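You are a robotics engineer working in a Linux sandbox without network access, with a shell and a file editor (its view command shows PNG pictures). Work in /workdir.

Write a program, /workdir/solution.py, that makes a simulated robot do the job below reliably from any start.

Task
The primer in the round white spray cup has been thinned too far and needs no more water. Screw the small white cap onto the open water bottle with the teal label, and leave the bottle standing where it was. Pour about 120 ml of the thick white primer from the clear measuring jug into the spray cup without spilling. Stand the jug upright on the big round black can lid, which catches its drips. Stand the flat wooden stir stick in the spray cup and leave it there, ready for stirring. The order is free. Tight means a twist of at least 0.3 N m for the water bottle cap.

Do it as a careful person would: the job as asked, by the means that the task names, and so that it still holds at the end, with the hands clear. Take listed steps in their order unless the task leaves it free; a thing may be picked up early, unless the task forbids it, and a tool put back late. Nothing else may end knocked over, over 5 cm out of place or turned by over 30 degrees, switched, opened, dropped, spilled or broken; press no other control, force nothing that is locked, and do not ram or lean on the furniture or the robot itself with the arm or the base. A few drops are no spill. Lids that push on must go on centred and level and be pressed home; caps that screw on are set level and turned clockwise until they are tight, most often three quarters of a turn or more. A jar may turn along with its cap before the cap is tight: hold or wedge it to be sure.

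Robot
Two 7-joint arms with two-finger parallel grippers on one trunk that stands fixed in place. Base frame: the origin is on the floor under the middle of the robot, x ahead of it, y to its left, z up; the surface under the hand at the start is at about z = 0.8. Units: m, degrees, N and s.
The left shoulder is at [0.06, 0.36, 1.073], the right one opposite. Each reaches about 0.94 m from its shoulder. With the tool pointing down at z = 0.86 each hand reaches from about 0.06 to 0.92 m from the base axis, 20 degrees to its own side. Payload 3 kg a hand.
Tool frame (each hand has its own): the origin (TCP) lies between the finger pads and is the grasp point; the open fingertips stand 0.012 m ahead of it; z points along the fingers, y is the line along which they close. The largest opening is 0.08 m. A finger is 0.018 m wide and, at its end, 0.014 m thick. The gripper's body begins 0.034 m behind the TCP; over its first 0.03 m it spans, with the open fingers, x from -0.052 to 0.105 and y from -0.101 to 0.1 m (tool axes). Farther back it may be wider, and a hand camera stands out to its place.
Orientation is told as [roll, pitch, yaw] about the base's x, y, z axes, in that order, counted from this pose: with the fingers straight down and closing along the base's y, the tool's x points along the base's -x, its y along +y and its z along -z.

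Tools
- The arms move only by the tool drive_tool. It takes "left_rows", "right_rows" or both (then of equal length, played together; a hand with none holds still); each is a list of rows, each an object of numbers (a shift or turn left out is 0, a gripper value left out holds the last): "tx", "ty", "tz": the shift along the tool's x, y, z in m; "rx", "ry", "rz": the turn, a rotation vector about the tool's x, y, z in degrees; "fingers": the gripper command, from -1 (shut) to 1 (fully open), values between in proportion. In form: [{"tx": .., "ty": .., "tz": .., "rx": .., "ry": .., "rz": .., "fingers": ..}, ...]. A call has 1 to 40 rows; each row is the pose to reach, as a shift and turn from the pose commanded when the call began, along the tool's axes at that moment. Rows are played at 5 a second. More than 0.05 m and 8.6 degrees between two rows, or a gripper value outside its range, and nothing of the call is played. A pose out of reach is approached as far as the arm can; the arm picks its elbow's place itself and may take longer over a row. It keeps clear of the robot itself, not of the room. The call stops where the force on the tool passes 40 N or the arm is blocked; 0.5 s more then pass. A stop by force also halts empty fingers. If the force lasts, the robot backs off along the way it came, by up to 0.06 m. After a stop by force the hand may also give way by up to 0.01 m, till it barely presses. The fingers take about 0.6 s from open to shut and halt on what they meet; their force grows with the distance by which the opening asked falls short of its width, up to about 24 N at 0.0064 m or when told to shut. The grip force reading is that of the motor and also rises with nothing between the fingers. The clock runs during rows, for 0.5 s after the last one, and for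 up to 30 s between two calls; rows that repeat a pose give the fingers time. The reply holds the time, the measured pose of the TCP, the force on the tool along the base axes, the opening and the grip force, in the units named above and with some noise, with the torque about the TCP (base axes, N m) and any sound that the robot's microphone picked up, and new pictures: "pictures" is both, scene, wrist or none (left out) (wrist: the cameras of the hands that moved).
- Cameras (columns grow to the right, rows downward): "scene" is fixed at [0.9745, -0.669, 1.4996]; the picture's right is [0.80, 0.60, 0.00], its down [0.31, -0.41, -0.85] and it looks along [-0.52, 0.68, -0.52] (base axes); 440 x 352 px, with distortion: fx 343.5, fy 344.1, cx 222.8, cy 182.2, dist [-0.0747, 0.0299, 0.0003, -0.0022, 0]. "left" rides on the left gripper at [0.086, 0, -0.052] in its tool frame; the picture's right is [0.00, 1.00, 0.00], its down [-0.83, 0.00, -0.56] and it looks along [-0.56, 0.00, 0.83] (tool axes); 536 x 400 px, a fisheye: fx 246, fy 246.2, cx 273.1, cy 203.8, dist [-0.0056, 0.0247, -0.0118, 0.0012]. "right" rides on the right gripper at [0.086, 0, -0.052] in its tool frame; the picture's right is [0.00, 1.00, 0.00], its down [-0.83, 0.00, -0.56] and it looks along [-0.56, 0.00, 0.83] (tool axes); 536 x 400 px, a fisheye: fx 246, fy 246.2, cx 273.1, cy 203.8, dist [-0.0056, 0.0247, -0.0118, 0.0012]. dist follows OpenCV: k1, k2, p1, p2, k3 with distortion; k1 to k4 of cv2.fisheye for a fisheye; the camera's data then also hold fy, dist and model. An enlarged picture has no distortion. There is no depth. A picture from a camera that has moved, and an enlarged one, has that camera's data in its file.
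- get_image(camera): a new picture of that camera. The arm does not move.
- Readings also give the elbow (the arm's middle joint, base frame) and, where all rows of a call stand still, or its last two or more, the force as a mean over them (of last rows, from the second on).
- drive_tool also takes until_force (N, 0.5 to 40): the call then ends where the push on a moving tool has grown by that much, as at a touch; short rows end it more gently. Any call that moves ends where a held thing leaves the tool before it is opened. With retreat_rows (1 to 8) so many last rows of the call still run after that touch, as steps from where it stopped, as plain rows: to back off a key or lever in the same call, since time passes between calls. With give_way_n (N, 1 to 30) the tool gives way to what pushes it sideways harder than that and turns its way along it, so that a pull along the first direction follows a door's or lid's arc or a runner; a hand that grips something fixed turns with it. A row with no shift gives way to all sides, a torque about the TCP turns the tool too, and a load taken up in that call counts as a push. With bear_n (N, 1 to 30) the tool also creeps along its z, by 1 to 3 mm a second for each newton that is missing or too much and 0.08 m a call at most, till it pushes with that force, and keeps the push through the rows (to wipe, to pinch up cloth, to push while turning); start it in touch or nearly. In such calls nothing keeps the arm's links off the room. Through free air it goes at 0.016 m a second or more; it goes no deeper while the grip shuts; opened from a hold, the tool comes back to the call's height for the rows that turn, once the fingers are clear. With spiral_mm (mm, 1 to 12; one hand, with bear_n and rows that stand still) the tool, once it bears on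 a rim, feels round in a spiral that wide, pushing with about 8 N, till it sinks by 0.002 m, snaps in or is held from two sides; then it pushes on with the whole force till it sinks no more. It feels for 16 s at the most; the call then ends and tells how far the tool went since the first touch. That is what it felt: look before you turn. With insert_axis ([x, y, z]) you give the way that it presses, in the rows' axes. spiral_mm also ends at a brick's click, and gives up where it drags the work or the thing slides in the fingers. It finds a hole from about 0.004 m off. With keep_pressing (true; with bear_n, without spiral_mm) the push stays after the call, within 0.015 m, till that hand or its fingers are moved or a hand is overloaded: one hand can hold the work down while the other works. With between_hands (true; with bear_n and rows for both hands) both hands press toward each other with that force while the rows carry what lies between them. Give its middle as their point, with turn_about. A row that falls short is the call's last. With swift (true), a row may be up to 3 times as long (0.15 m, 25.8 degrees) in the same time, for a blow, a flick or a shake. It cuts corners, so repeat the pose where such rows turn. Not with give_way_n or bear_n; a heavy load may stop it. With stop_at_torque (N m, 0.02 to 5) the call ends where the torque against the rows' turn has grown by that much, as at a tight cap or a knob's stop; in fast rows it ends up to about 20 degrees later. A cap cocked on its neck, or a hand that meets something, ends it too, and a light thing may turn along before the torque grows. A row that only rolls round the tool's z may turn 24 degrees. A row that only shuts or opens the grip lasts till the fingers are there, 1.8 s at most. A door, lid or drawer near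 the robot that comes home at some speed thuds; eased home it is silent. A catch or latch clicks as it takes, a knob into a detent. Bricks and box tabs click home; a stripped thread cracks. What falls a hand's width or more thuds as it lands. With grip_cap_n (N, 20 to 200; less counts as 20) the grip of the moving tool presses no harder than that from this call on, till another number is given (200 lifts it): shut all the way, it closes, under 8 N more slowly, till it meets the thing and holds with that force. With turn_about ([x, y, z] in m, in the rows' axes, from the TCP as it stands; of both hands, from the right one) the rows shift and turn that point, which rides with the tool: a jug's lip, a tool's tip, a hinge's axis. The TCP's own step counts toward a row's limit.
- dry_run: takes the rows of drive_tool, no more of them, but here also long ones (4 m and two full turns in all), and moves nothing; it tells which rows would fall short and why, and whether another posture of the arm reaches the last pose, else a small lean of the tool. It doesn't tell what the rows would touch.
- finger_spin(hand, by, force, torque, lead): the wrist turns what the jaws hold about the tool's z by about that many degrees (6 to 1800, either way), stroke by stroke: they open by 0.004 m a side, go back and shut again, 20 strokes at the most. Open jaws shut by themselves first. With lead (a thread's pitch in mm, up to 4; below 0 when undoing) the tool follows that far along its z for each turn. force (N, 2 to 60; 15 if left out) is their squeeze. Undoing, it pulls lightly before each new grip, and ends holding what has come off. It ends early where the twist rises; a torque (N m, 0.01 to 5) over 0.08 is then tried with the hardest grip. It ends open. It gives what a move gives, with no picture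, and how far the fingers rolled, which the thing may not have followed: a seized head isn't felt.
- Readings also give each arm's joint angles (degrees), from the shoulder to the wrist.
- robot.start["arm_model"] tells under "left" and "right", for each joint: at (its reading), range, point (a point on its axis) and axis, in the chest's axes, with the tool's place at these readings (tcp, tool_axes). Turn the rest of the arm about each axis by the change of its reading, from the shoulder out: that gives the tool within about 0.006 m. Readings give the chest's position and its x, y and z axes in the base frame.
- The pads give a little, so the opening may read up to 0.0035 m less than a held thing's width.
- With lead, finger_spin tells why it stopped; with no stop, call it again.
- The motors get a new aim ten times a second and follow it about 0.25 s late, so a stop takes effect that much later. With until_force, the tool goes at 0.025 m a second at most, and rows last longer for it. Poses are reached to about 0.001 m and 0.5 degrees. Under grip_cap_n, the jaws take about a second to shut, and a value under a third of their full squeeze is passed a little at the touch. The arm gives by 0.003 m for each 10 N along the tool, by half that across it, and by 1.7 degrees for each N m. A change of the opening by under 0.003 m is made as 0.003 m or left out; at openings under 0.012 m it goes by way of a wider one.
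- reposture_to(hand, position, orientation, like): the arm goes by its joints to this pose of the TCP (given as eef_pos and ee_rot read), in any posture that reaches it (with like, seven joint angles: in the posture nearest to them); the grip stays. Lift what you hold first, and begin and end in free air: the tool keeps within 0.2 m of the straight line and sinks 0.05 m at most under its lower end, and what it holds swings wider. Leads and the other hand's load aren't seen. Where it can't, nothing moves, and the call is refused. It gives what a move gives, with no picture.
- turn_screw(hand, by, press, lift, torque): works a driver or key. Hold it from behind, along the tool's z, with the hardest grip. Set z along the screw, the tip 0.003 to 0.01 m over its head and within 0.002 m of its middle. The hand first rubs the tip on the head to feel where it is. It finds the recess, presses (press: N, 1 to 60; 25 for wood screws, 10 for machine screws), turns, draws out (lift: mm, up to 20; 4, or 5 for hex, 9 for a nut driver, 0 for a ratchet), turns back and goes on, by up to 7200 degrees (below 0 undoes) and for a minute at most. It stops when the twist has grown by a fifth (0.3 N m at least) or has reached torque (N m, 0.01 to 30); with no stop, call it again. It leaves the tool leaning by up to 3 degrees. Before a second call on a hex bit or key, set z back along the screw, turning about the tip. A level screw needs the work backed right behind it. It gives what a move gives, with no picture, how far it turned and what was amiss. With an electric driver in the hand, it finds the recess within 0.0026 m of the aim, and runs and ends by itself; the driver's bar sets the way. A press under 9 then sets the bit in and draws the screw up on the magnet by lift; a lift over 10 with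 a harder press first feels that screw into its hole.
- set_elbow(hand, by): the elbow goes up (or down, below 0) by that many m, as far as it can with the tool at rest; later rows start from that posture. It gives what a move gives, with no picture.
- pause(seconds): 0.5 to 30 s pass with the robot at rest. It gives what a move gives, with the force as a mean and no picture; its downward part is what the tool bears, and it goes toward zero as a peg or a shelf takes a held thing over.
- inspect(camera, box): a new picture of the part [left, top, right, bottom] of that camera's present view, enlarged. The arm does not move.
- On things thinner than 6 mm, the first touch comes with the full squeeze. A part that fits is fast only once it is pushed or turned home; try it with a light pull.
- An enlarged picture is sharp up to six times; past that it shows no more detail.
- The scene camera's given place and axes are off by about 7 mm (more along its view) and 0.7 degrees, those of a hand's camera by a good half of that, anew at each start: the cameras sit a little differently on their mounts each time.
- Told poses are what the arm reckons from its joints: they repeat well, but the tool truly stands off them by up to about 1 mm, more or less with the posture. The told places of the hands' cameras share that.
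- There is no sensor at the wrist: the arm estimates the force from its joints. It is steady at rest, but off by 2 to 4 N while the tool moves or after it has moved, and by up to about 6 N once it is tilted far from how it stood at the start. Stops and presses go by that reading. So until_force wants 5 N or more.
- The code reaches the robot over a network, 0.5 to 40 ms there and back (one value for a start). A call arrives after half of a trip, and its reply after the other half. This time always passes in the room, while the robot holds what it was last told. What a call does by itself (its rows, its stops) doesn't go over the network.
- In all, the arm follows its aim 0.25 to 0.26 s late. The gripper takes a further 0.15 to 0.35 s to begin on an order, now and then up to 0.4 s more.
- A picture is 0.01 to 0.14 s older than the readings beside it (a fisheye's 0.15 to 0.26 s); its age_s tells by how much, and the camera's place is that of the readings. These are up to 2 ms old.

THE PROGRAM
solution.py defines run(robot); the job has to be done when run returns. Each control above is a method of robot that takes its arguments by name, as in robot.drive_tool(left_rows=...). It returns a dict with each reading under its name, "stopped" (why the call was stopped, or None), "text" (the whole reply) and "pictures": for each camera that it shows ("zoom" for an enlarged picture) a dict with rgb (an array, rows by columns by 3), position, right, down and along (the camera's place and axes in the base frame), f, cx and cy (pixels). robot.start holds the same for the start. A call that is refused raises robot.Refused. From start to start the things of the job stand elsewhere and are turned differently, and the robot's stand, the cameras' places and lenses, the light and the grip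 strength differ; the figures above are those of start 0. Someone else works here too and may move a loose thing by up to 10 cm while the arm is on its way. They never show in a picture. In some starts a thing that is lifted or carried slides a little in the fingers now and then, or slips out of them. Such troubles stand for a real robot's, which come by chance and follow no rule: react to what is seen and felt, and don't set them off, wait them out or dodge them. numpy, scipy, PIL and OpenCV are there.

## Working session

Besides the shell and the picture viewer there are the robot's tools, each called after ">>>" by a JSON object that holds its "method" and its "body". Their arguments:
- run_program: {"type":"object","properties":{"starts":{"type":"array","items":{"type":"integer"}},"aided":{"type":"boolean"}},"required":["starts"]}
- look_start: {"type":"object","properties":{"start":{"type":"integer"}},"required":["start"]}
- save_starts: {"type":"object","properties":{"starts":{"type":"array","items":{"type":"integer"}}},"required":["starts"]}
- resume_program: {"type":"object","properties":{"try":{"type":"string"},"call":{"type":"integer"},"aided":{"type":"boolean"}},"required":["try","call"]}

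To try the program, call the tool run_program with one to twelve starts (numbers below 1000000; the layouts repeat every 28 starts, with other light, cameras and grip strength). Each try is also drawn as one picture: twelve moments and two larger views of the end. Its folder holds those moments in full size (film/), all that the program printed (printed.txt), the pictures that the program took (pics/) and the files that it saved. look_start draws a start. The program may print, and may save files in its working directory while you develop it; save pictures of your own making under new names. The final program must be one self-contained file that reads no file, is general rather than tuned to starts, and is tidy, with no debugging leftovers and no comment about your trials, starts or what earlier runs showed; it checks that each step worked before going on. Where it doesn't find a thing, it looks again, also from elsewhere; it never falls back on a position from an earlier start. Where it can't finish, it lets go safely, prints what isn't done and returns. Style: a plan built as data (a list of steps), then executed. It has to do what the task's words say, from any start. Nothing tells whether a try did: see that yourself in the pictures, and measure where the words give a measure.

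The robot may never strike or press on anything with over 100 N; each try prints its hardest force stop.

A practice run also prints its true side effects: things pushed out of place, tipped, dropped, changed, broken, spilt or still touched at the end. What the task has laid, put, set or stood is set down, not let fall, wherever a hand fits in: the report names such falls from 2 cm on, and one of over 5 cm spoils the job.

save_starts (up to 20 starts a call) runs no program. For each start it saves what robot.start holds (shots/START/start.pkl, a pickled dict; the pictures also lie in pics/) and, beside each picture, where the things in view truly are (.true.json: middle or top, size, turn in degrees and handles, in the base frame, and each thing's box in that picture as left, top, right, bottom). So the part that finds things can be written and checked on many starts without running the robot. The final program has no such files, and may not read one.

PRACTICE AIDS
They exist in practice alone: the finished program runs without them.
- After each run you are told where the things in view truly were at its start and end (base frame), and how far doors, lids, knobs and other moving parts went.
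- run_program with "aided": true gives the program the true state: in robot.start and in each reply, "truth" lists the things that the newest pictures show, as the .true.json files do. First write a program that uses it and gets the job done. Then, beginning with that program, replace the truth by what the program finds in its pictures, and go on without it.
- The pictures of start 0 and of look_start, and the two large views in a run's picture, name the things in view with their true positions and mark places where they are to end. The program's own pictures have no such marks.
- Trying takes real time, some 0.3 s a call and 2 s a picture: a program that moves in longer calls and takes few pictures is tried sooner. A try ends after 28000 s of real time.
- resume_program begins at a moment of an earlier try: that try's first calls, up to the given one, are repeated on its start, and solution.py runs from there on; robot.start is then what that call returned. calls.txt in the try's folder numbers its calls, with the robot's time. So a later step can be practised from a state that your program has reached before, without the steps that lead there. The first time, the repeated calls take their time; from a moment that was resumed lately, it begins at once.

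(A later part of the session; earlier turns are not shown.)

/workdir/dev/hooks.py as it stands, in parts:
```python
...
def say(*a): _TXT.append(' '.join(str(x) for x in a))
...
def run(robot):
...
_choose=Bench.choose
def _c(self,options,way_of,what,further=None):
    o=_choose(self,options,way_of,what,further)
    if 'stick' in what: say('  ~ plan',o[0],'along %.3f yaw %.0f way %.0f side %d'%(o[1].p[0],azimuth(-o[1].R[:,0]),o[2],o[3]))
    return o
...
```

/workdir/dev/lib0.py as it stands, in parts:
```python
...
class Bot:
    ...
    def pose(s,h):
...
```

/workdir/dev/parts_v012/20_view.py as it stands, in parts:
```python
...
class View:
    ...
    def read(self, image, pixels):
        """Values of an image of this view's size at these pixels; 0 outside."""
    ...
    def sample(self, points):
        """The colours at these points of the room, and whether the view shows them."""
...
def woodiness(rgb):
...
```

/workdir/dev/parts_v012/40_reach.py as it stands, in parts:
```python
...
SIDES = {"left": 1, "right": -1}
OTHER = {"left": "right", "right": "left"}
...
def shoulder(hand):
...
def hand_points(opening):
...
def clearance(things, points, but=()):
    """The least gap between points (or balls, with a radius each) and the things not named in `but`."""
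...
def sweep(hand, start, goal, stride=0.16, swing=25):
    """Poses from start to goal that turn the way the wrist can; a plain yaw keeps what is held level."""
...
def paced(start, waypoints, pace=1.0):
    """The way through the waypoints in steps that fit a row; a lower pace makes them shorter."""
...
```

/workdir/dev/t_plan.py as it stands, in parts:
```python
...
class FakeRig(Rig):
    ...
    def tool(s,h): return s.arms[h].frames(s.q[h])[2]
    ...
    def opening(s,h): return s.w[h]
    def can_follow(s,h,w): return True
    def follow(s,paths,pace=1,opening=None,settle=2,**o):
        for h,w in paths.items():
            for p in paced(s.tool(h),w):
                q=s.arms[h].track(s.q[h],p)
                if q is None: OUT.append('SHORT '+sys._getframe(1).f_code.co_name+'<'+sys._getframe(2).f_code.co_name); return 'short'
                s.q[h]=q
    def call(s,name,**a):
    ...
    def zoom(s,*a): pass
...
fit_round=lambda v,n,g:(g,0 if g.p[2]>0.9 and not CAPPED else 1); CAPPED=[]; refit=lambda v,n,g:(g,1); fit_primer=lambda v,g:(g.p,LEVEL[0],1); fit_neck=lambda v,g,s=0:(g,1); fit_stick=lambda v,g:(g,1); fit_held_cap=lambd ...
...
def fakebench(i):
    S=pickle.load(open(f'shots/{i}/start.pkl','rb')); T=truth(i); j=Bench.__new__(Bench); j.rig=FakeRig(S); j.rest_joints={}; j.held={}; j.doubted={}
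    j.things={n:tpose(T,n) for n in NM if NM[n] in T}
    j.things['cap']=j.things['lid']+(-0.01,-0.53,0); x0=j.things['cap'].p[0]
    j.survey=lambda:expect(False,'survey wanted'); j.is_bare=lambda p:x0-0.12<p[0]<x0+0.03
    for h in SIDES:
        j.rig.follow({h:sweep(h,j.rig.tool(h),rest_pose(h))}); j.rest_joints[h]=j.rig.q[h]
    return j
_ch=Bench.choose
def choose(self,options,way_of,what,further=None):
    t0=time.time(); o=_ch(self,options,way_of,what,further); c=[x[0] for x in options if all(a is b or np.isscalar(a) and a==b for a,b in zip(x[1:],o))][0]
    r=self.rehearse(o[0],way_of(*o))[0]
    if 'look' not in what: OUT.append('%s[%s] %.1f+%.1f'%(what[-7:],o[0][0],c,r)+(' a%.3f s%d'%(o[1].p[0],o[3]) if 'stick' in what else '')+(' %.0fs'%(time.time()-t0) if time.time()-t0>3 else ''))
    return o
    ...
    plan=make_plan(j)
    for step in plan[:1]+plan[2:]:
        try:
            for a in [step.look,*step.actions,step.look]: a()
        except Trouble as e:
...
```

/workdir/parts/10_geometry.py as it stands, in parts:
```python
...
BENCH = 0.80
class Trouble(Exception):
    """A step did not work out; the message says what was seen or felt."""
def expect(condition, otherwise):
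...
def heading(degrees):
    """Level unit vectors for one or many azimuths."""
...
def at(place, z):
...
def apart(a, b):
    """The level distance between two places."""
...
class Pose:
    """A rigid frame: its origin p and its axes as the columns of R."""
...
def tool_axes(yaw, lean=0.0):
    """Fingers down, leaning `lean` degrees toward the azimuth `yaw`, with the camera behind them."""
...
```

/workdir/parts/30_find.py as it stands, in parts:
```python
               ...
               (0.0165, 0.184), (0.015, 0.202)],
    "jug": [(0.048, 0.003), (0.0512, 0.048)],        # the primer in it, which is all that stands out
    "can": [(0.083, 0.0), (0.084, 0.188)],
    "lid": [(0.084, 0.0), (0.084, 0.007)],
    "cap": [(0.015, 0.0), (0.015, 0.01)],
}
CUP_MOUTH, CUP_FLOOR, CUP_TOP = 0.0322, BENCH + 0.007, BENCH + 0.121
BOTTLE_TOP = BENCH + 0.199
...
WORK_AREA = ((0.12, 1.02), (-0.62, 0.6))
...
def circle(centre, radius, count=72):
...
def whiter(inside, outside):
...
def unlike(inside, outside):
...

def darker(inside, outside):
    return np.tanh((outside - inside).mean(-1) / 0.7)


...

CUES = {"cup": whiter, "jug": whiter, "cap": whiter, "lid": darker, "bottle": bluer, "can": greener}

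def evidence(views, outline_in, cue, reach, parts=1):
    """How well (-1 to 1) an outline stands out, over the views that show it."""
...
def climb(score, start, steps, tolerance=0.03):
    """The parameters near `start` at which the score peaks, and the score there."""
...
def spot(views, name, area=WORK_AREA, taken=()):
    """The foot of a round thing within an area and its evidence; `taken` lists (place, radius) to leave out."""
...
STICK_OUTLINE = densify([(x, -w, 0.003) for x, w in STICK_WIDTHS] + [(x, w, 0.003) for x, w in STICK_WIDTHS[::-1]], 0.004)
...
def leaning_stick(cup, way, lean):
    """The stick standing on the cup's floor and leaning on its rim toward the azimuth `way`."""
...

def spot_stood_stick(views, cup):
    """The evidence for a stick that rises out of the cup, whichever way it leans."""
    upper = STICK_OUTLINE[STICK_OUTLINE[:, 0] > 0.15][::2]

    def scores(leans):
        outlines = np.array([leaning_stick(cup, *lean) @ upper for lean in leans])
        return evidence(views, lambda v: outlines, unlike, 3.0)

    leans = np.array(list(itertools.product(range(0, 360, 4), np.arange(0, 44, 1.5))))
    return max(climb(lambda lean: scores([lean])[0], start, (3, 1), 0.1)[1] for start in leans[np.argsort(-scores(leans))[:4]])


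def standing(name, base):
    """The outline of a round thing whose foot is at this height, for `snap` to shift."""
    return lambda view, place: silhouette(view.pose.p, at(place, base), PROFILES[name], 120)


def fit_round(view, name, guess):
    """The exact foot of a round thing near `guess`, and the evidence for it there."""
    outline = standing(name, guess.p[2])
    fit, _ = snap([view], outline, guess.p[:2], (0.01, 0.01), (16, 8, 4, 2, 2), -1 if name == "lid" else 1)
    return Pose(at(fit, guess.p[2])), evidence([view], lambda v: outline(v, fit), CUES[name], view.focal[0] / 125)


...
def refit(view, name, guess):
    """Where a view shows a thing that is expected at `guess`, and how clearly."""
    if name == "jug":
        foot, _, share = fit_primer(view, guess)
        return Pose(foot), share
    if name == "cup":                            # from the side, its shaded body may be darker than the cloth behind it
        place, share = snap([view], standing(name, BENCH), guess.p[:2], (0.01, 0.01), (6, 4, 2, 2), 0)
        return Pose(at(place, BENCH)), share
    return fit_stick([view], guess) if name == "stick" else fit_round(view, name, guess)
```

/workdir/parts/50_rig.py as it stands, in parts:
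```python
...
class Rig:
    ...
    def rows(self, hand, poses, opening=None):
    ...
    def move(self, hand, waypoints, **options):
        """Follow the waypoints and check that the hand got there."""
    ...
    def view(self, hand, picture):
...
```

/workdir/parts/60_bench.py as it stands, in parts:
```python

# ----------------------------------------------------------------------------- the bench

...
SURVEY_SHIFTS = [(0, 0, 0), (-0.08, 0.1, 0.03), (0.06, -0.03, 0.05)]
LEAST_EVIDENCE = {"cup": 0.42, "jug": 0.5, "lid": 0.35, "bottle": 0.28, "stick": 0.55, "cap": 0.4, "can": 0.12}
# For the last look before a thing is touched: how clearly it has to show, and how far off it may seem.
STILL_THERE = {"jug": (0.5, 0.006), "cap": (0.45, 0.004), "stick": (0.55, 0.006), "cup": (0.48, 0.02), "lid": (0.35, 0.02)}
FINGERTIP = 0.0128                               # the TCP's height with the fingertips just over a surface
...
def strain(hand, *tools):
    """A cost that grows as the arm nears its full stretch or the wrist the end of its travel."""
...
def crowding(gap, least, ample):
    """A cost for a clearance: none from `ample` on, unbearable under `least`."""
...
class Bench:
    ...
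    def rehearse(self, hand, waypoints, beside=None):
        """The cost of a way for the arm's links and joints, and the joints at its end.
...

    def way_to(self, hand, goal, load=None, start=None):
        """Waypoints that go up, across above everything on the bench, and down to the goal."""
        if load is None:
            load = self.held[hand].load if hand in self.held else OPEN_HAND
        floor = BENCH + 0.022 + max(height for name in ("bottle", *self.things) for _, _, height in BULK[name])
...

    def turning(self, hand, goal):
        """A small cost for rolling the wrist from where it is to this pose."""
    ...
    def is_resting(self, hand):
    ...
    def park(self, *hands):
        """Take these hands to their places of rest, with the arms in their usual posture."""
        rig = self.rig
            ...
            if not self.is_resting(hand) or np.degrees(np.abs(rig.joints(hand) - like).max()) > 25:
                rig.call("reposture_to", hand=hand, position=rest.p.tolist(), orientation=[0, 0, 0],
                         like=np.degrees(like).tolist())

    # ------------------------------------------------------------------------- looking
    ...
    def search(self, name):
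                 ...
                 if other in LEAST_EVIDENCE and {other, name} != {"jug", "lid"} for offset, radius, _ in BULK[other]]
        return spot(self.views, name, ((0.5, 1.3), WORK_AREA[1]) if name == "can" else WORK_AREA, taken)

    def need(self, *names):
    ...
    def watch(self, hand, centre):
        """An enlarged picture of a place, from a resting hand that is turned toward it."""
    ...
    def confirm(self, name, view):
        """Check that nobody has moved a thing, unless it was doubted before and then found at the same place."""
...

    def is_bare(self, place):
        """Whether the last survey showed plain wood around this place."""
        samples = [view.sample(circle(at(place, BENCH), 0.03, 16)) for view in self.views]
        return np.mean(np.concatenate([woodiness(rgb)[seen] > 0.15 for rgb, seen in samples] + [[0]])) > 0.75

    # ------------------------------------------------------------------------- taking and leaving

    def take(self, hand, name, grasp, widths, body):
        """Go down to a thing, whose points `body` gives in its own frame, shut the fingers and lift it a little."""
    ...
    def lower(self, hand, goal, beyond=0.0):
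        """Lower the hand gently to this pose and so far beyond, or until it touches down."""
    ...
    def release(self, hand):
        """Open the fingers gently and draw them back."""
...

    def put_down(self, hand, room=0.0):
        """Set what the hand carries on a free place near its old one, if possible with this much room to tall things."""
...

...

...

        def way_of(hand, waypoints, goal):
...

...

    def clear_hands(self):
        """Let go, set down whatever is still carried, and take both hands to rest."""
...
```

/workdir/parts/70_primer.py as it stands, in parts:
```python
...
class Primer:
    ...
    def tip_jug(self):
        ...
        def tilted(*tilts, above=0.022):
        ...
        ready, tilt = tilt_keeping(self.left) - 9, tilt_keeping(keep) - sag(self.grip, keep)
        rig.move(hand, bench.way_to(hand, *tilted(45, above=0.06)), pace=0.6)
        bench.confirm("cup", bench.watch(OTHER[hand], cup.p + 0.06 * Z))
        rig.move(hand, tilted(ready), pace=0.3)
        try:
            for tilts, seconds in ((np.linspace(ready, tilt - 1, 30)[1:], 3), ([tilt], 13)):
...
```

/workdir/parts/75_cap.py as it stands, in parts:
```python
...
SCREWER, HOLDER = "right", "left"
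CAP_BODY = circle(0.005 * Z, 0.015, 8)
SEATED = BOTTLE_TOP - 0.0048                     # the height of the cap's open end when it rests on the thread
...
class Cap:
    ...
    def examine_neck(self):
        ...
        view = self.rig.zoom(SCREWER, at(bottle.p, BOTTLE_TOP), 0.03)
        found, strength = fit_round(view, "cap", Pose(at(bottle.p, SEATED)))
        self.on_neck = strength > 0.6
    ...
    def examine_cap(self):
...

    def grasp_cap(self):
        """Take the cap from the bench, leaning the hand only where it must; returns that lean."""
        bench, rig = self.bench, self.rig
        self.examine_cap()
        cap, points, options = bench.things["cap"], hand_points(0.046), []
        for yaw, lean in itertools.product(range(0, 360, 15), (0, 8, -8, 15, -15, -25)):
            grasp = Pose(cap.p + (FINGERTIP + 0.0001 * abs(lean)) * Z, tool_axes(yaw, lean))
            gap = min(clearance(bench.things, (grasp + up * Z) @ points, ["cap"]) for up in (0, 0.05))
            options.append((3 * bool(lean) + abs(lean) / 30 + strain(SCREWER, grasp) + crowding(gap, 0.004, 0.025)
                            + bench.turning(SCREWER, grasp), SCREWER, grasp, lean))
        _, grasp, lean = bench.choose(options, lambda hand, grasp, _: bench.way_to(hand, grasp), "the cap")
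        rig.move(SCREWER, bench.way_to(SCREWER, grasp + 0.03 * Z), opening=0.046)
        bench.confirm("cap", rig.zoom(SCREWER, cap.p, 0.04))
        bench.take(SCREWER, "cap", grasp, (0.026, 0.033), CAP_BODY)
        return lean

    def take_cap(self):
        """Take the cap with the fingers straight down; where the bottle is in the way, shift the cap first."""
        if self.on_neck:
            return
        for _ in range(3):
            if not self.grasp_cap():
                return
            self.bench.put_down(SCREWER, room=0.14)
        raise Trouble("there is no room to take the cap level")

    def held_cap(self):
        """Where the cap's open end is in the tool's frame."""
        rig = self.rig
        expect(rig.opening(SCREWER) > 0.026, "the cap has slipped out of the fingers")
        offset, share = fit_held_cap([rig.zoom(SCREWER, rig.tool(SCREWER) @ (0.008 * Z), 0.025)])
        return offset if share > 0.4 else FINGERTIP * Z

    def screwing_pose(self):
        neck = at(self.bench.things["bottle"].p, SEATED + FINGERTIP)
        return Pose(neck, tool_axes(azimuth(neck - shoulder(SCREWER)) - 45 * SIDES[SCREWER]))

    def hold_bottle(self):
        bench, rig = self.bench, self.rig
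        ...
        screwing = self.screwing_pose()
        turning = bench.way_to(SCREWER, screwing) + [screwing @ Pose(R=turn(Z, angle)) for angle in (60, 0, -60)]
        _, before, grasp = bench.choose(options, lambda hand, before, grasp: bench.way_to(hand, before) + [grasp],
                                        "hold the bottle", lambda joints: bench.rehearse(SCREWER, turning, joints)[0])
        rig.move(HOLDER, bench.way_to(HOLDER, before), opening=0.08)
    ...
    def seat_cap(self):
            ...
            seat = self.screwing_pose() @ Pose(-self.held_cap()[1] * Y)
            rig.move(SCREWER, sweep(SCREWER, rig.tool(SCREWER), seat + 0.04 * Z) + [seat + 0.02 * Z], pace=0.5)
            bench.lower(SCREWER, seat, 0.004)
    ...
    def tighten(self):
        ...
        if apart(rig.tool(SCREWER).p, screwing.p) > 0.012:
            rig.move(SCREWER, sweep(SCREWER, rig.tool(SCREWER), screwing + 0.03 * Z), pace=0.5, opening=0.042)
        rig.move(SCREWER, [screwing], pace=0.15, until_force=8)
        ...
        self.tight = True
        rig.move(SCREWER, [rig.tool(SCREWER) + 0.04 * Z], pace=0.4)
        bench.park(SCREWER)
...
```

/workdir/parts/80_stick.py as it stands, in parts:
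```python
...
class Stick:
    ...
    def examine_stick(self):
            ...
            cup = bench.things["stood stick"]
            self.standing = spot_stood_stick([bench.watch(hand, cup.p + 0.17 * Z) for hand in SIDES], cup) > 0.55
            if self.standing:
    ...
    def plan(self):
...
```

```bash
cd /workdir; cp -r parts dev/parts_v014; python - <<'E'
def sub(f,a,b):
    f='parts/'+f if not f.startswith('dev') else f
    s=open(f).read(); assert s.count(a)==1,(f,a,s.count(a)); open(f,'w').write(s.replace(a,b))
def between(f,a,b,new):
    f='parts/'+f; s=open(f).read(); i=s.index(a); j=s.index(b,i); open(f,'w').write(s[:i]+new+s[j:])
# --- finding
sub('30_find.py','''    "jug": [(0.048, 0.003), (0.0512, 0.048)],        # the primer in it, which is all that stands out
''','''    "jug": [(0.048, 0.003), (0.0512, 0.048)],        # the primer in it, which is all that stands out
    "used jug": [(0.048, 0.003), (0.0502, 0.031)],
''')
sub('30_find.py','''    "cap": [(0.015, 0.0), (0.015, 0.01)],
''','''    "cap": [(0.015, 0.0), (0.015, 0.01)],
    "fitted cap": [(0.0153, 0.0), (0.0153, 0.01)],
''')
sub('30_find.py','''def darker(inside, outside):''','''def warm(tone):
    return np.clip((tone[..., 0] - tone[..., 2]) / 0.15, 0, 1)


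def white_on_wood(inside, outside):
    return whiter(inside, outside) * (0.7 + 0.3 * warm(outside))       # the cloth's folds have many white spots


def wooden(inside, outside):
    return unlike(inside, outside) * warm(inside)


def darker(inside, outside):''')
sub('30_find.py','''CUES = {"cup": whiter, "jug": whiter, "cap": whiter, "lid": darker, "bottle": bluer, "can": greener}''',
'''CUES = {"cup": whiter, "jug": whiter, "used jug": whiter, "cap": white_on_wood, "fitted cap": whiter,
        "lid": darker, "bottle": bluer, "can": greener}''')
between('30_find.py','def spot_stood_stick','def standing','''def spot_stood_stick(view, cup):
    """The evidence for a stick that rises out of the cup, whichever way it leans."""
    unpainted = STICK_OUTLINE[STICK_OUTLINE[:, 0] > 0.18][::2]

    def scores(leans):
        outlines = np.array([leaning_stick(cup, *lean) @ unpainted for lean in leans])
        return evidence([view], lambda v: outlines, wooden, 3.0)

    leans = np.array(list(itertools.product(range(0, 360, 4), np.arange(0, 44, 1.5))))
    return max(climb(lambda lean: scores([lean])[0], start, (3, 1), 0.1)[1] for start in leans[np.argsort(-scores(leans))[:4]])


''')
sub('30_find.py','(16, 8, 4, 2, 2), -1 if name == "lid" else 1)','(16, 8, 4, 2, 2))')
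sub('30_find.py','''    if name == "cup":   ''','''    if name == "lid":
        return spot([view], name, [(v - 0.13, v + 0.13) for v in guess.p[:2]])
    if name == "cup":   ''')
sub('80_stick.py','''spot_stood_stick([bench.watch(hand, cup.p + 0.17 * Z) for hand in SIDES], cup) > 0.55''',
'''any(spot_stood_stick(bench.watch(hand, cup.p + 0.17 * Z), cup) > 0.52 for hand in SIDES)''')
sub('75_cap.py','fit_round(view, "cap", Pose(at(bottle.p, SEATED)))','fit_round(view, "fitted cap", Pose(at(bottle.p, SEATED)))')
sub('60_bench.py','"cup": (0.48, 0.02), "lid": (0.35, 0.02)}','"cup": (0.45, 0.025), "lid": (0.35, 0.025)}')
sub('60_bench.py','"jug": 0.5, "lid": 0.35','"jug": 0.45, "lid": 0.35')
sub('60_bench.py','''        return spot(self.views, name, ((0.5, 1.3), WORK_AREA[1]) if name == "can" else WORK_AREA, taken)
''','''        area = ((0.5, 1.3), WORK_AREA[1]) if name == "can" else WORK_AREA
        looks = ("jug", "used jug") if name == "jug" else (name,)
        return max((spot(self.views, look, area, taken) for look in looks), key=lambda found: found[1])
''')
# --- joint dry run
between('50_rig.py','    def can_follow','    def follow','''    def can_follow(self, ways):
        """Whether the robot lets the hands go these ways, one hand after the other."""
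        poses = {hand: [self.tool(hand)] for hand in ways}
        for mover, waypoints in ways.items():
            for hand, way in poses.items():
                way += waypoints if hand == mover else [way[-1]] * len(waypoints)
        reply = self.call("dry_run", **{f"{hand}_rows": self.rows(hand, way[1:41]) for hand, way in poses.items()})
        return not any("fall short" in key for key in reply)

''')
between('60_bench.py','    def choose','    def way_to','''    def choose(self, options, way_of, what, then=()):
        """The cheapest of the options (cost, hand, ...) whose way, `way_of(hand, ...)`, passes rehearsal and dry run.

        `then` is a way that has to be left open for the other hand.
        """
        queue = sorted((option[0], False, rank) for rank, option in enumerate(options) if option[0] < math.inf)[:300]
        dry_runs = 0
        while queue and dry_runs < 40:
            cost, rehearsed, rank = heapq.heappop(queue)
            _, *option = options[rank]
            hand, way = option[0], way_of(*option)
            if rehearsed:
                dry_runs += 1
                if self.rig.can_follow({hand: way, OTHER[hand]: then} if then else {hand: way}):
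                    return option
                continue
            extra, joints = self.rehearse(hand, way)
            if extra < math.inf and then:
                extra += self.rehearse(OTHER[hand], then, joints)[0]
            if extra < math.inf:
                heapq.heappush(queue, (cost + extra, True, rank))
        raise Trouble(f"no hand finds a way to {what}")

''')
between('60_bench.py','    def is_bare','    # ------','''    def is_bare(self, place):
        """Whether the last survey showed plain wood around this place, no nearer to the bench's edge than other things."""
        samples = [view.sample(circle(at(place, BENCH), 0.035, 16)) for view in self.views]
        wood = np.mean(np.concatenate([woodiness(rgb)[seen] > 0.15 for rgb, seen in samples] + [[0]]))
        return wood > 0.7 and any(place[0] > pose.p[0] + 0.03 for pose in self.things.values())

''')
between('60_bench.py','    def put_down','    def clear_hands','''    def put_down(self, hand, drawback=lambda place: 0.0):
        """Set what the hand carries on a free place near its old one; `drawback` adds a cost for each place."""
        hold, here, options = self.held[hand], self.rig.tool(hand), []

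        def gap(poses):
            return min(clearance(self.things, pose @ hold.load) for pose in poses)

        for far, way in [(0, 0), *itertools.product((0.04, 0.08, 0.12, 0.16, 0.2, 0.25), range(0, 360, 15))]:
            goal = hold.grasp + far * heading(way)
            if not far or self.is_bare(goal.p):
                above = goal + 0.02 * Z
                cost = 3 * far + drawback(goal.p) + min(crowding(gap([goal, goal + 0.05 * Z]), 0.004, 0.025), 20)
                options.append((cost + 0.5, hand, self.way_to(hand, above), goal))
                if here.gap(hold.grasp)[0] < 0.05:
                    options.append((cost + crowding(gap(paced(here, [above], 0.5)), 0.003, 0.02), hand, [above], goal))
        _, _, waypoints, goal = options[0]
        with contextlib.suppress(Trouble):
            _, waypoints, goal = self.choose(options, lambda hand, waypoints, goal: waypoints + [goal], "a free place")
        if not self.rig.follow({hand: waypoints}, pace=0.4):
            self.lower(hand, goal, 0.01 if hold.name == "jug" else 0.0)
            self.things[hold.name] = hold.stood + (goal.p - hold.grasp.p)
        self.release(hand)

''')
between('75_cap.py','    def grasp_cap','    def held_cap','''    def grasp_cap(self):
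        """Take the cap from the bench, if possible as it is needed for screwing; returns the hand and its lean."""
        bench, rig = self.bench, self.rig
        self.examine_cap()
        bench.park(SCREWER)
        cap, points, options = bench.things["cap"], hand_points(0.046), []
        for yaw, lean in itertools.product(range(0, 360, 15), (0, 8, -8, 15, -15, -25)):
            grasp = Pose(cap.p + (FINGERTIP + 0.0001 * abs(lean)) * Z, tool_axes(yaw, lean))
            gap = min(clearance(bench.things, (grasp + up * Z) @ points, ["cap"]) for up in (0, 0.05))
            for hand in SIDES:
                cost = 3 * ((hand, lean) != (SCREWER, 0)) + abs(lean) / 30 + crowding(gap, 0.004, 0.025)
                options.append((cost + strain(hand, grasp) + bench.turning(hand, grasp), hand, grasp, lean))
        hand, grasp, lean = bench.choose(options, lambda hand, grasp, _: bench.way_to(hand, grasp), "the cap")
        rig.move(hand, bench.way_to(hand, grasp + 0.03 * Z), opening=0.046)
        bench.confirm("cap", rig.zoom(hand, cap.p, 0.04))
        bench.take(hand, "cap", grasp, (0.026, 0.033), CAP_BODY)
        return hand, lean

    def awkward(self, place):
        """A cost for a place where tall things, or its own shoulder, are near the screwing hand."""
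        room = clearance(self.bench.things, at(place, BENCH)[None], ["stick", "lid"])
        return 30 * max(0.0, 0.17 - room) + 20 * max(0.0, 0.34 - apart(place, shoulder(SCREWER)))

    def take_cap(self):
        """Take the cap with the screwing hand's fingers straight down; where there is no room for that, shift it first."""
        if self.on_neck:
            return
        for _ in range(3):
            hand, lean = self.grasp_cap()
            if (hand, lean) == (SCREWER, 0):
                return
            self.bench.put_down(hand, self.awkward)
            self.bench.park(hand)
        raise Trouble("there is no room to take the cap level")

''')
sub('75_cap.py','''    def hold_bottle(self):''','''    def way_to_neck(self, goal):
        """A way that passes well above the holding hand."""
        return self.bench.way_to(SCREWER, goal, load=np.array([0.085 * Z]))

    def hold_bottle(self):''')
sub('75_cap.py','turning = bench.way_to(SCREWER, screwing) +','turning = self.way_to_neck(screwing) +')
sub('75_cap.py','''"hold the bottle", lambda joints: bench.rehearse(SCREWER, turning, joints)[0])''','''"hold the bottle", then=turning)''')
sub('75_cap.py','sweep(SCREWER, rig.tool(SCREWER), seat + 0.04 * Z) + [seat + 0.02 * Z], pace=0.5)','self.way_to_neck(seat + 0.02 * Z), pace=0.5)')
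sub('75_cap.py','sweep(SCREWER, rig.tool(SCREWER), screwing + 0.03 * Z), pace=0.5','self.way_to_neck(screwing + 0.03 * Z), pace=0.5')
sub('dev/hooks.py','def _c(self,options,way_of,what,further=None):\n    o=_choose(self,options,way_of,what,further)','def _c(self,options,way_of,what,then=()):\n    o=_choose(self,options,way_of,what,then)\n    if "the cap" in what: say("  ~ plan cap",o[0],"lean",o[2])')
sub('dev/t_plan.py','what,further=None):\n    t0=time.time(); o=_ch(self,options,way_of,what,further)','what,then=()):\n    t0=time.time(); o=_ch(self,options,way_of,what,then)')
sub('dev/t_plan.py','def can_follow(s,h,w): return True','def can_follow(s,w): return True')
sub('dev/t_plan.py','x0-0.12<p[0]<x0+0.03','x0-0.11<p[0]<x0+0.075')
sub('dev/t_plan.py',"""if 'stick' in what else '')""","""if 'stick' in what else ' l%d'%o[2] if 'the cap' in what else ' %s'%o[2].p[:2].round(2) if 'free' in what else '')""")
sub('dev/t_plan.py',"for step in plan[:1]+plan[2:]:","for step in plan[:1]+plan[2:]:\n        if os.environ.get('CAP') and step is not plan[2]:\n            j.things['jug']=j.things['lid']; continue")
E
(CAP=1 python dev/t_plan.py $(seq 0 13) > /tmp/a.txt 2>&1 &) ; CAP=1 python dev/t_plan.py $(seq 14 27) > /tmp/b.txt 2>&1; sleep 8; cat /tmp/a.txt /tmp/b.txt | cut -c1-220
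```

```text
0 the cap[l] 4.5+0.0 l15 | e place[l] 0.5+0.0 [ 0.51 -0.1 ] | the cap[r] 0.0+0.0 l0 |  bottle[l] 0.0+0.0 2s
1 the cap[r] 0.3+0.2 l0 |  bottle[l] 0.0+0.3 1s
2 the cap[r] 4.6+0.9 l-8 | e place[r] 0.5+0.7 [ 0.41 -0.4 ] | the cap[r] 0.0+0.2 l0 |  bottle[l] 0.0+1.2 3s
3 the cap[r] 0.1+0.0 l0 |  bottle[l] 0.5+0.2 1s
4 the cap[r] 0.1+0.5 l0 |  bottle[l] 0.0+1.2 1s
5 the cap[r] 4.1+0.3 l-25 | e place[r] 0.3+0.0 [ 0.41 -0.42] | the cap[r] 0.3+0.8 l0 |  bottle[l] 0.9+0.0 3s
6 the cap[r] 0.1+0.0 l0 |  bottle[l] 0.0+0.0 1s
7 the cap[r] 4.3+0.8 l-8 | e place[r] 0.6+0.4 [ 0.42 -0.46] | the cap[r] 0.0+0.0 l0 |  bottle[l] 0.8+0.0 2s
8 the cap[r] 0.0+0.0 l0 |  bottle[l] 0.1+0.9 1s
9 the cap[r] 0.1+0.6 l0 |  bottle[l] 0.0+0.0 1s
10 the cap[r] 0.5+0.4 l0 |  bottle[l] 0.5+0.8 1s
11 the cap[r] 0.2+0.8 l0 |  bottle[l] 0.8+0.0 1s
12 the cap[r] 0.2+0.0 l0 |  bottle[l] 0.9+0.1 1s
13 the cap[r] 0.1+0.3 l0 |  bottle[l] 0.0+0.8 1s
14 the cap[r] 0.3+0.4 l0 |  bottle[l] 0.0+0.0 1s
15 the cap[l] 3.4+0.0 l-8 | e place[l] 0.4+0.0 [ 0.5  -0.08] | the cap[r] 0.0+0.1 l0 |  bottle[l] 0.0+0.2 2s
16 the cap[r] 0.6+0.5 l0 |  bottle[l] 0.0+0.2 1s
17 the cap[l] 4.6+0.8 l-25 | e place[l] 1.3+0.5 [0.43 0.04] | the cap[r] 0.0+0.2 l0 |  bottle[l] 0.0+0.0 2s
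18 the cap[r] 0.0+0.7 l0 |  bottle[l] 0.7+0.0 1s
19 the cap[l] 4.4+0.0 l15 | e place[l] 0.4+0.0 [ 0.47 -0.18] | the cap[r] 0.0+0.0 l0 |  bottle[l] 0.0+0.0 2s
20 the cap[r] 4.3+0.7 l8 | e place[r] 0.5+0.5 [ 0.41 -0.35] | the cap[r] 0.0+0.2 l0 |  bottle[l] 0.1+0.2 2s
21 the cap[r] 0.1+0.0 l0 |  bottle[l] 0.7+0.0 1s
22 the cap[r] 0.1+0.0 l0 |  bottle[l] 0.7+0.0 1s
23 the cap[r] 0.2+0.0 l0 |  bottle[l] 0.9+0.1 1s
24 the cap[l] 4.1+0.4 l-15 | e place[l] 1.0+0.1 [ 0.46 -0.05] | the cap[r] 0.0+0.2 l0 |  bottle[l] 0.0+0.0 2s
25 the cap[r] 4.3+0.7 l8 | e place[r] 0.4+0.2 [ 0.49 -0.42] | the cap[r] 0.0+0.0 l0 |  bottle[l] 0.5+0.0 2s
26 the cap[r] 0.1+0.0 l0 |  bottle[l] 0.5+0.0 1s
27 the cap[r] 0.8+0.6 l0 |  bottle[l] 0.7+0.0 1s
```

```bash
cd /workdir; grep -v "inhand\|^    {" runs/014_start30/log.txt | sed 's/ F \[[^]]*\]//' | grep -B5 -A8 "PRINT.*reposture" | cut -c1-150; grep -A3 -B3 "stick 0.04" runs/014_start30/log.txt | cut -c1-150; python dev/t_pour.py 013 014 | cut -c1-150
```

```text
310 714s take_cap/grasp_cap/take r [ 0.3282 -0.0084  0.8166] w 0.046 q [ -2  22  48 145 -41  25  82]  
311 716s take_cap/grasp_cap/take r [ 0.3287 -0.0079  0.8132] w 0.046 q [ -1  22  47 145 -42  25  83]  
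312 717s take_cap/grasp_cap/take r [ 0.3287 -0.0079  0.8134] w 0.0296 q [ -1  22  47 145 -42  25  83]  
313 719s take_cap/grasp_cap/take r [ 0.3288 -0.008   0.8431] w 0.0296 q [ -8  17  55 147 -33  27  76]  
314 725s hold_bottle/park r [ 0.3408 -0.5408  1.2368] w 0.0296 q [-115   82  142  124  -48  124   27]  
PRINT screw the cap onto the water bottle: reposture_to was refused: it found no way there; nothing moved
315 727s clear_hands r [ 0.339  -0.5406  1.2411] w 0.0296 q [-113   82  142  124  -48  126   16]  
316 730s clear_hands/survey l [0.5209 0.1705 1.1896] w 0.0796 q [-28  16  54  86   2 114  29]  
317 732s clear_hands/survey l [0.6604 0.1897 1.2202] w 0.0796 q [-26  19  52  80 -14  89  25]  
318 736s clear_hands/survey l [0.56   0.2206 1.1996] w 0.0796 q [-40 -13  50 109  10  80 -72]  
319 739s clear_hands/survey l [0.6099 0.2194 1.1995] w 0.0796 q [ -32    1   46   99   -1   81 -150]  
320 745s clear_hands/survey l [0.3398 0.54   1.2402] w 0.0796 q [-73 -46  26 130  18  94 -53]  
321 748s clear_hands/survey/park l [0.3403 0.5403 1.24  ] w 0.0796 q [-21 -40  -8 130  -5  90 -27]  
  ~ evidence cup 0.61 jug 0.87 lid 0.50 bottle 0.53 stick 0.92 can 0.34
349 829s take_stick r [0.2657 0.0825 0.8423] w 0.0437 F [-0.3, 2.4, 2.2] q [ 16  21  45 138 -30  30  -4]  
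  MOVED stick [0.27, -0.05, 0.802] y-90.0 -> [0.306, 0.038, 0.802] y-90.0 t0
  MOVED stick [0.306, 0.038, 0.802] y-90.0 -> [0.308, 0.042, 0.802] y-91.0 t0
  ~ refit confirm stick 0.04 12.5
PRINT stand the stir stick in the spray cup: the stick no longer shows where it was
351 830s clear_hands/release r [0.2657 0.0824 0.8423] w 0.0464 F [-0.4, 2.4, 2.2] q [ 16  21  45 138 -30  30  -4]  
352 832s clear_hands/release r [0.2657 0.0824 0.8422] w 0.0507 F [-0.3, 2.5, 2.2] q [ 16  21  45 138 -30  30  -4]  
013_start26 r around -36 lean 22 tilt meas 66.12 true 66 c [-1.1  0.2  0.4] l 372(0.96) -> l 258(0.99) excess 4 F 43.1 0.0034
013_start27 l around 26 lean -22 tilt meas 70.92 true 71 c [-1.2 -0.4  0.2] l 296(1.00) -> l 172(1.00) excess 3 F 31.1 0.0048
014_start28 l around -37 lean 22 tilt meas 65.47 true 65 c [-1.5  0.6  0.1] l 385(1.00) -> l 269(0.99) excess 6 F 35.9 0.0031
014_start30 r around -26 lean -22 tilt meas 65.07 true 64 c [-1.5  0.7 -0.2] l 394(0.88) -> l 276(1.00) excess 7 F 24.0 0.0047
014_start31 l around 26 lean 0 tilt meas 67.41 true 67 c [ 0.4 -1.4  0.1] l 345(1.00) -> l 216(1.00) excess 22 F 26.2 0.0046
014_start33 l around -27 lean 0 tilt meas 64.75 true 65 c [-0.8  2.4 -0.6] l 399(1.00) -> l 268(0.99) excess 21 F 27.9 0.0045
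014_start34 l around 26 lean -12 tilt meas 68.71 true 69 c [-1.4 -0.9  0.1] l 325(0.93) -> l 208(1.00) excess 5 F 33.9 0.0046
014_start35 r around 26 lean -12 tilt meas 68.28 true 68 c [-0.9 -1.3 -0.5] l 343(1.00) -> l 212(1.00) excess 9 F 35.3 0.0047
014_start36 l around 26 lean -0 tilt meas 65.12 true 64 c [-0.1 -0.5 -2.1] l 387(1.00) -> l 270(0.98) excess 12 F 21.7 0.0044
014_start38 l around -26 lean 0 tilt meas 70.10 true 70 c [-0.6  1.  -0.7] l 304(1.00) -> l 189(1.00) excess -0 F 29.0 0.0042
014_start39 r around 27 lean 0 tilt meas 68.24 true 68 c [-0.6 -2.1 -0.4] l 327(1.00) -> l 221(1.00) excess 1 F 25.1 0.0046
014_start39 r around 26 lean -0 tilt meas 69.06 true 69 c [-1.1 -1.2  0.8] l 221(1.00) -> l 199(1.00) excess 8 F 24.7 0.0043
014_start43 r around 26 lean -22 tilt meas 68.78 true 68 c [-1.4  0.7 -2.1] l 330(0.99) -> l 332(1.00) excess -120 F 44.1 0.0035
014_start45 l around 26 lean 0 tilt meas 64.05 true 64 c [-0.7 -0.6  0.5] l 402(1.00) -> l 288(0.91) excess 16 F 43.4 0.0044
014_start52 l around 27 lean -22 tilt meas 64.92 true 65 c [-2.  -0.9 -0.4] l 397(1.00) -> l 276(0.99) excess 10 F 44.5 0.0047
```

```bash
cd /workdir; cat > dev/ed.py <<'E'
def sub(f,a,b):
    f='/workdir/parts/'+f if not f.startswith('dev') else '/workdir/'+f
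    s=open(f).read(); assert s.count(a)==1,(f,a,s.count(a)); open(f,'w').write(s.replace(a,b))
def between(f,a,b,new):
    f='/workdir/parts/'+f; s=open(f).read(); i=s.index(a); j=s.index(b,i); open(f,'w').write(s[:i]+new+s[j:])
E
python - <<'E'
exec(open('/workdir/dev/ed.py').read())
sub('60_bench.py','0.01 if hold.name == "jug" else 0.0)','0.01 if hold.name == "jug" else -0.001)')
sub('60_bench.py','''                rig.call("reposture_to", hand=hand, position=rest.p.tolist(), orientation=[0, 0, 0],
                         like=np.degrees(like).tolist())
''','''                with contextlib.suppress(Trouble):
                    rig.call("reposture_to", hand=hand, position=rest.p.tolist(), orientation=[0, 0, 0],
                             like=np.degrees(like).tolist())
            expect(self.is_resting(hand), f"the {hand} hand does not get to its place of rest")
''')
sub('75_cap.py','[rig.tool(SCREWER) + 0.04 * Z], pace=0.4)','[rig.tool(SCREWER) + 0.09 * Z], pace=0.4)')
sub('70_primer.py','''        rig.move(hand, bench.way_to(hand, *tilted(45, above=0.06)), pace=0.6)
        bench.confirm("cup", bench.watch(OTHER[hand], cup.p + 0.06 * Z))
        rig.move(hand, tilted(ready), pace=0.3)
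''','''        for way, pace in ((bench.way_to(hand, *tilted(45, above=0.06)), 0.6), (tilted(ready), 0.3)):
            rig.move(hand, way, pace=pace)
            bench.confirm("cup", bench.watch(OTHER[hand], cup.p + 0.06 * Z))
''')
E
dev/build.sh dev/hooks.py; python dev/t_plan.py 17 | cut -c1-250
```

```text
17 pour[l] 0.5+0.0 | the lid[l] 0.0+0.0 | the cap[l] 4.6+0.7 l-25 | e place[l] 1.3+0.4 [0.43 0.04] | the cap[r] 0.0+0.2 l0 |  bottle[l] 0.0+1.4 | e stick[r] 0.0+0.0 a0.205 s1 5s
```

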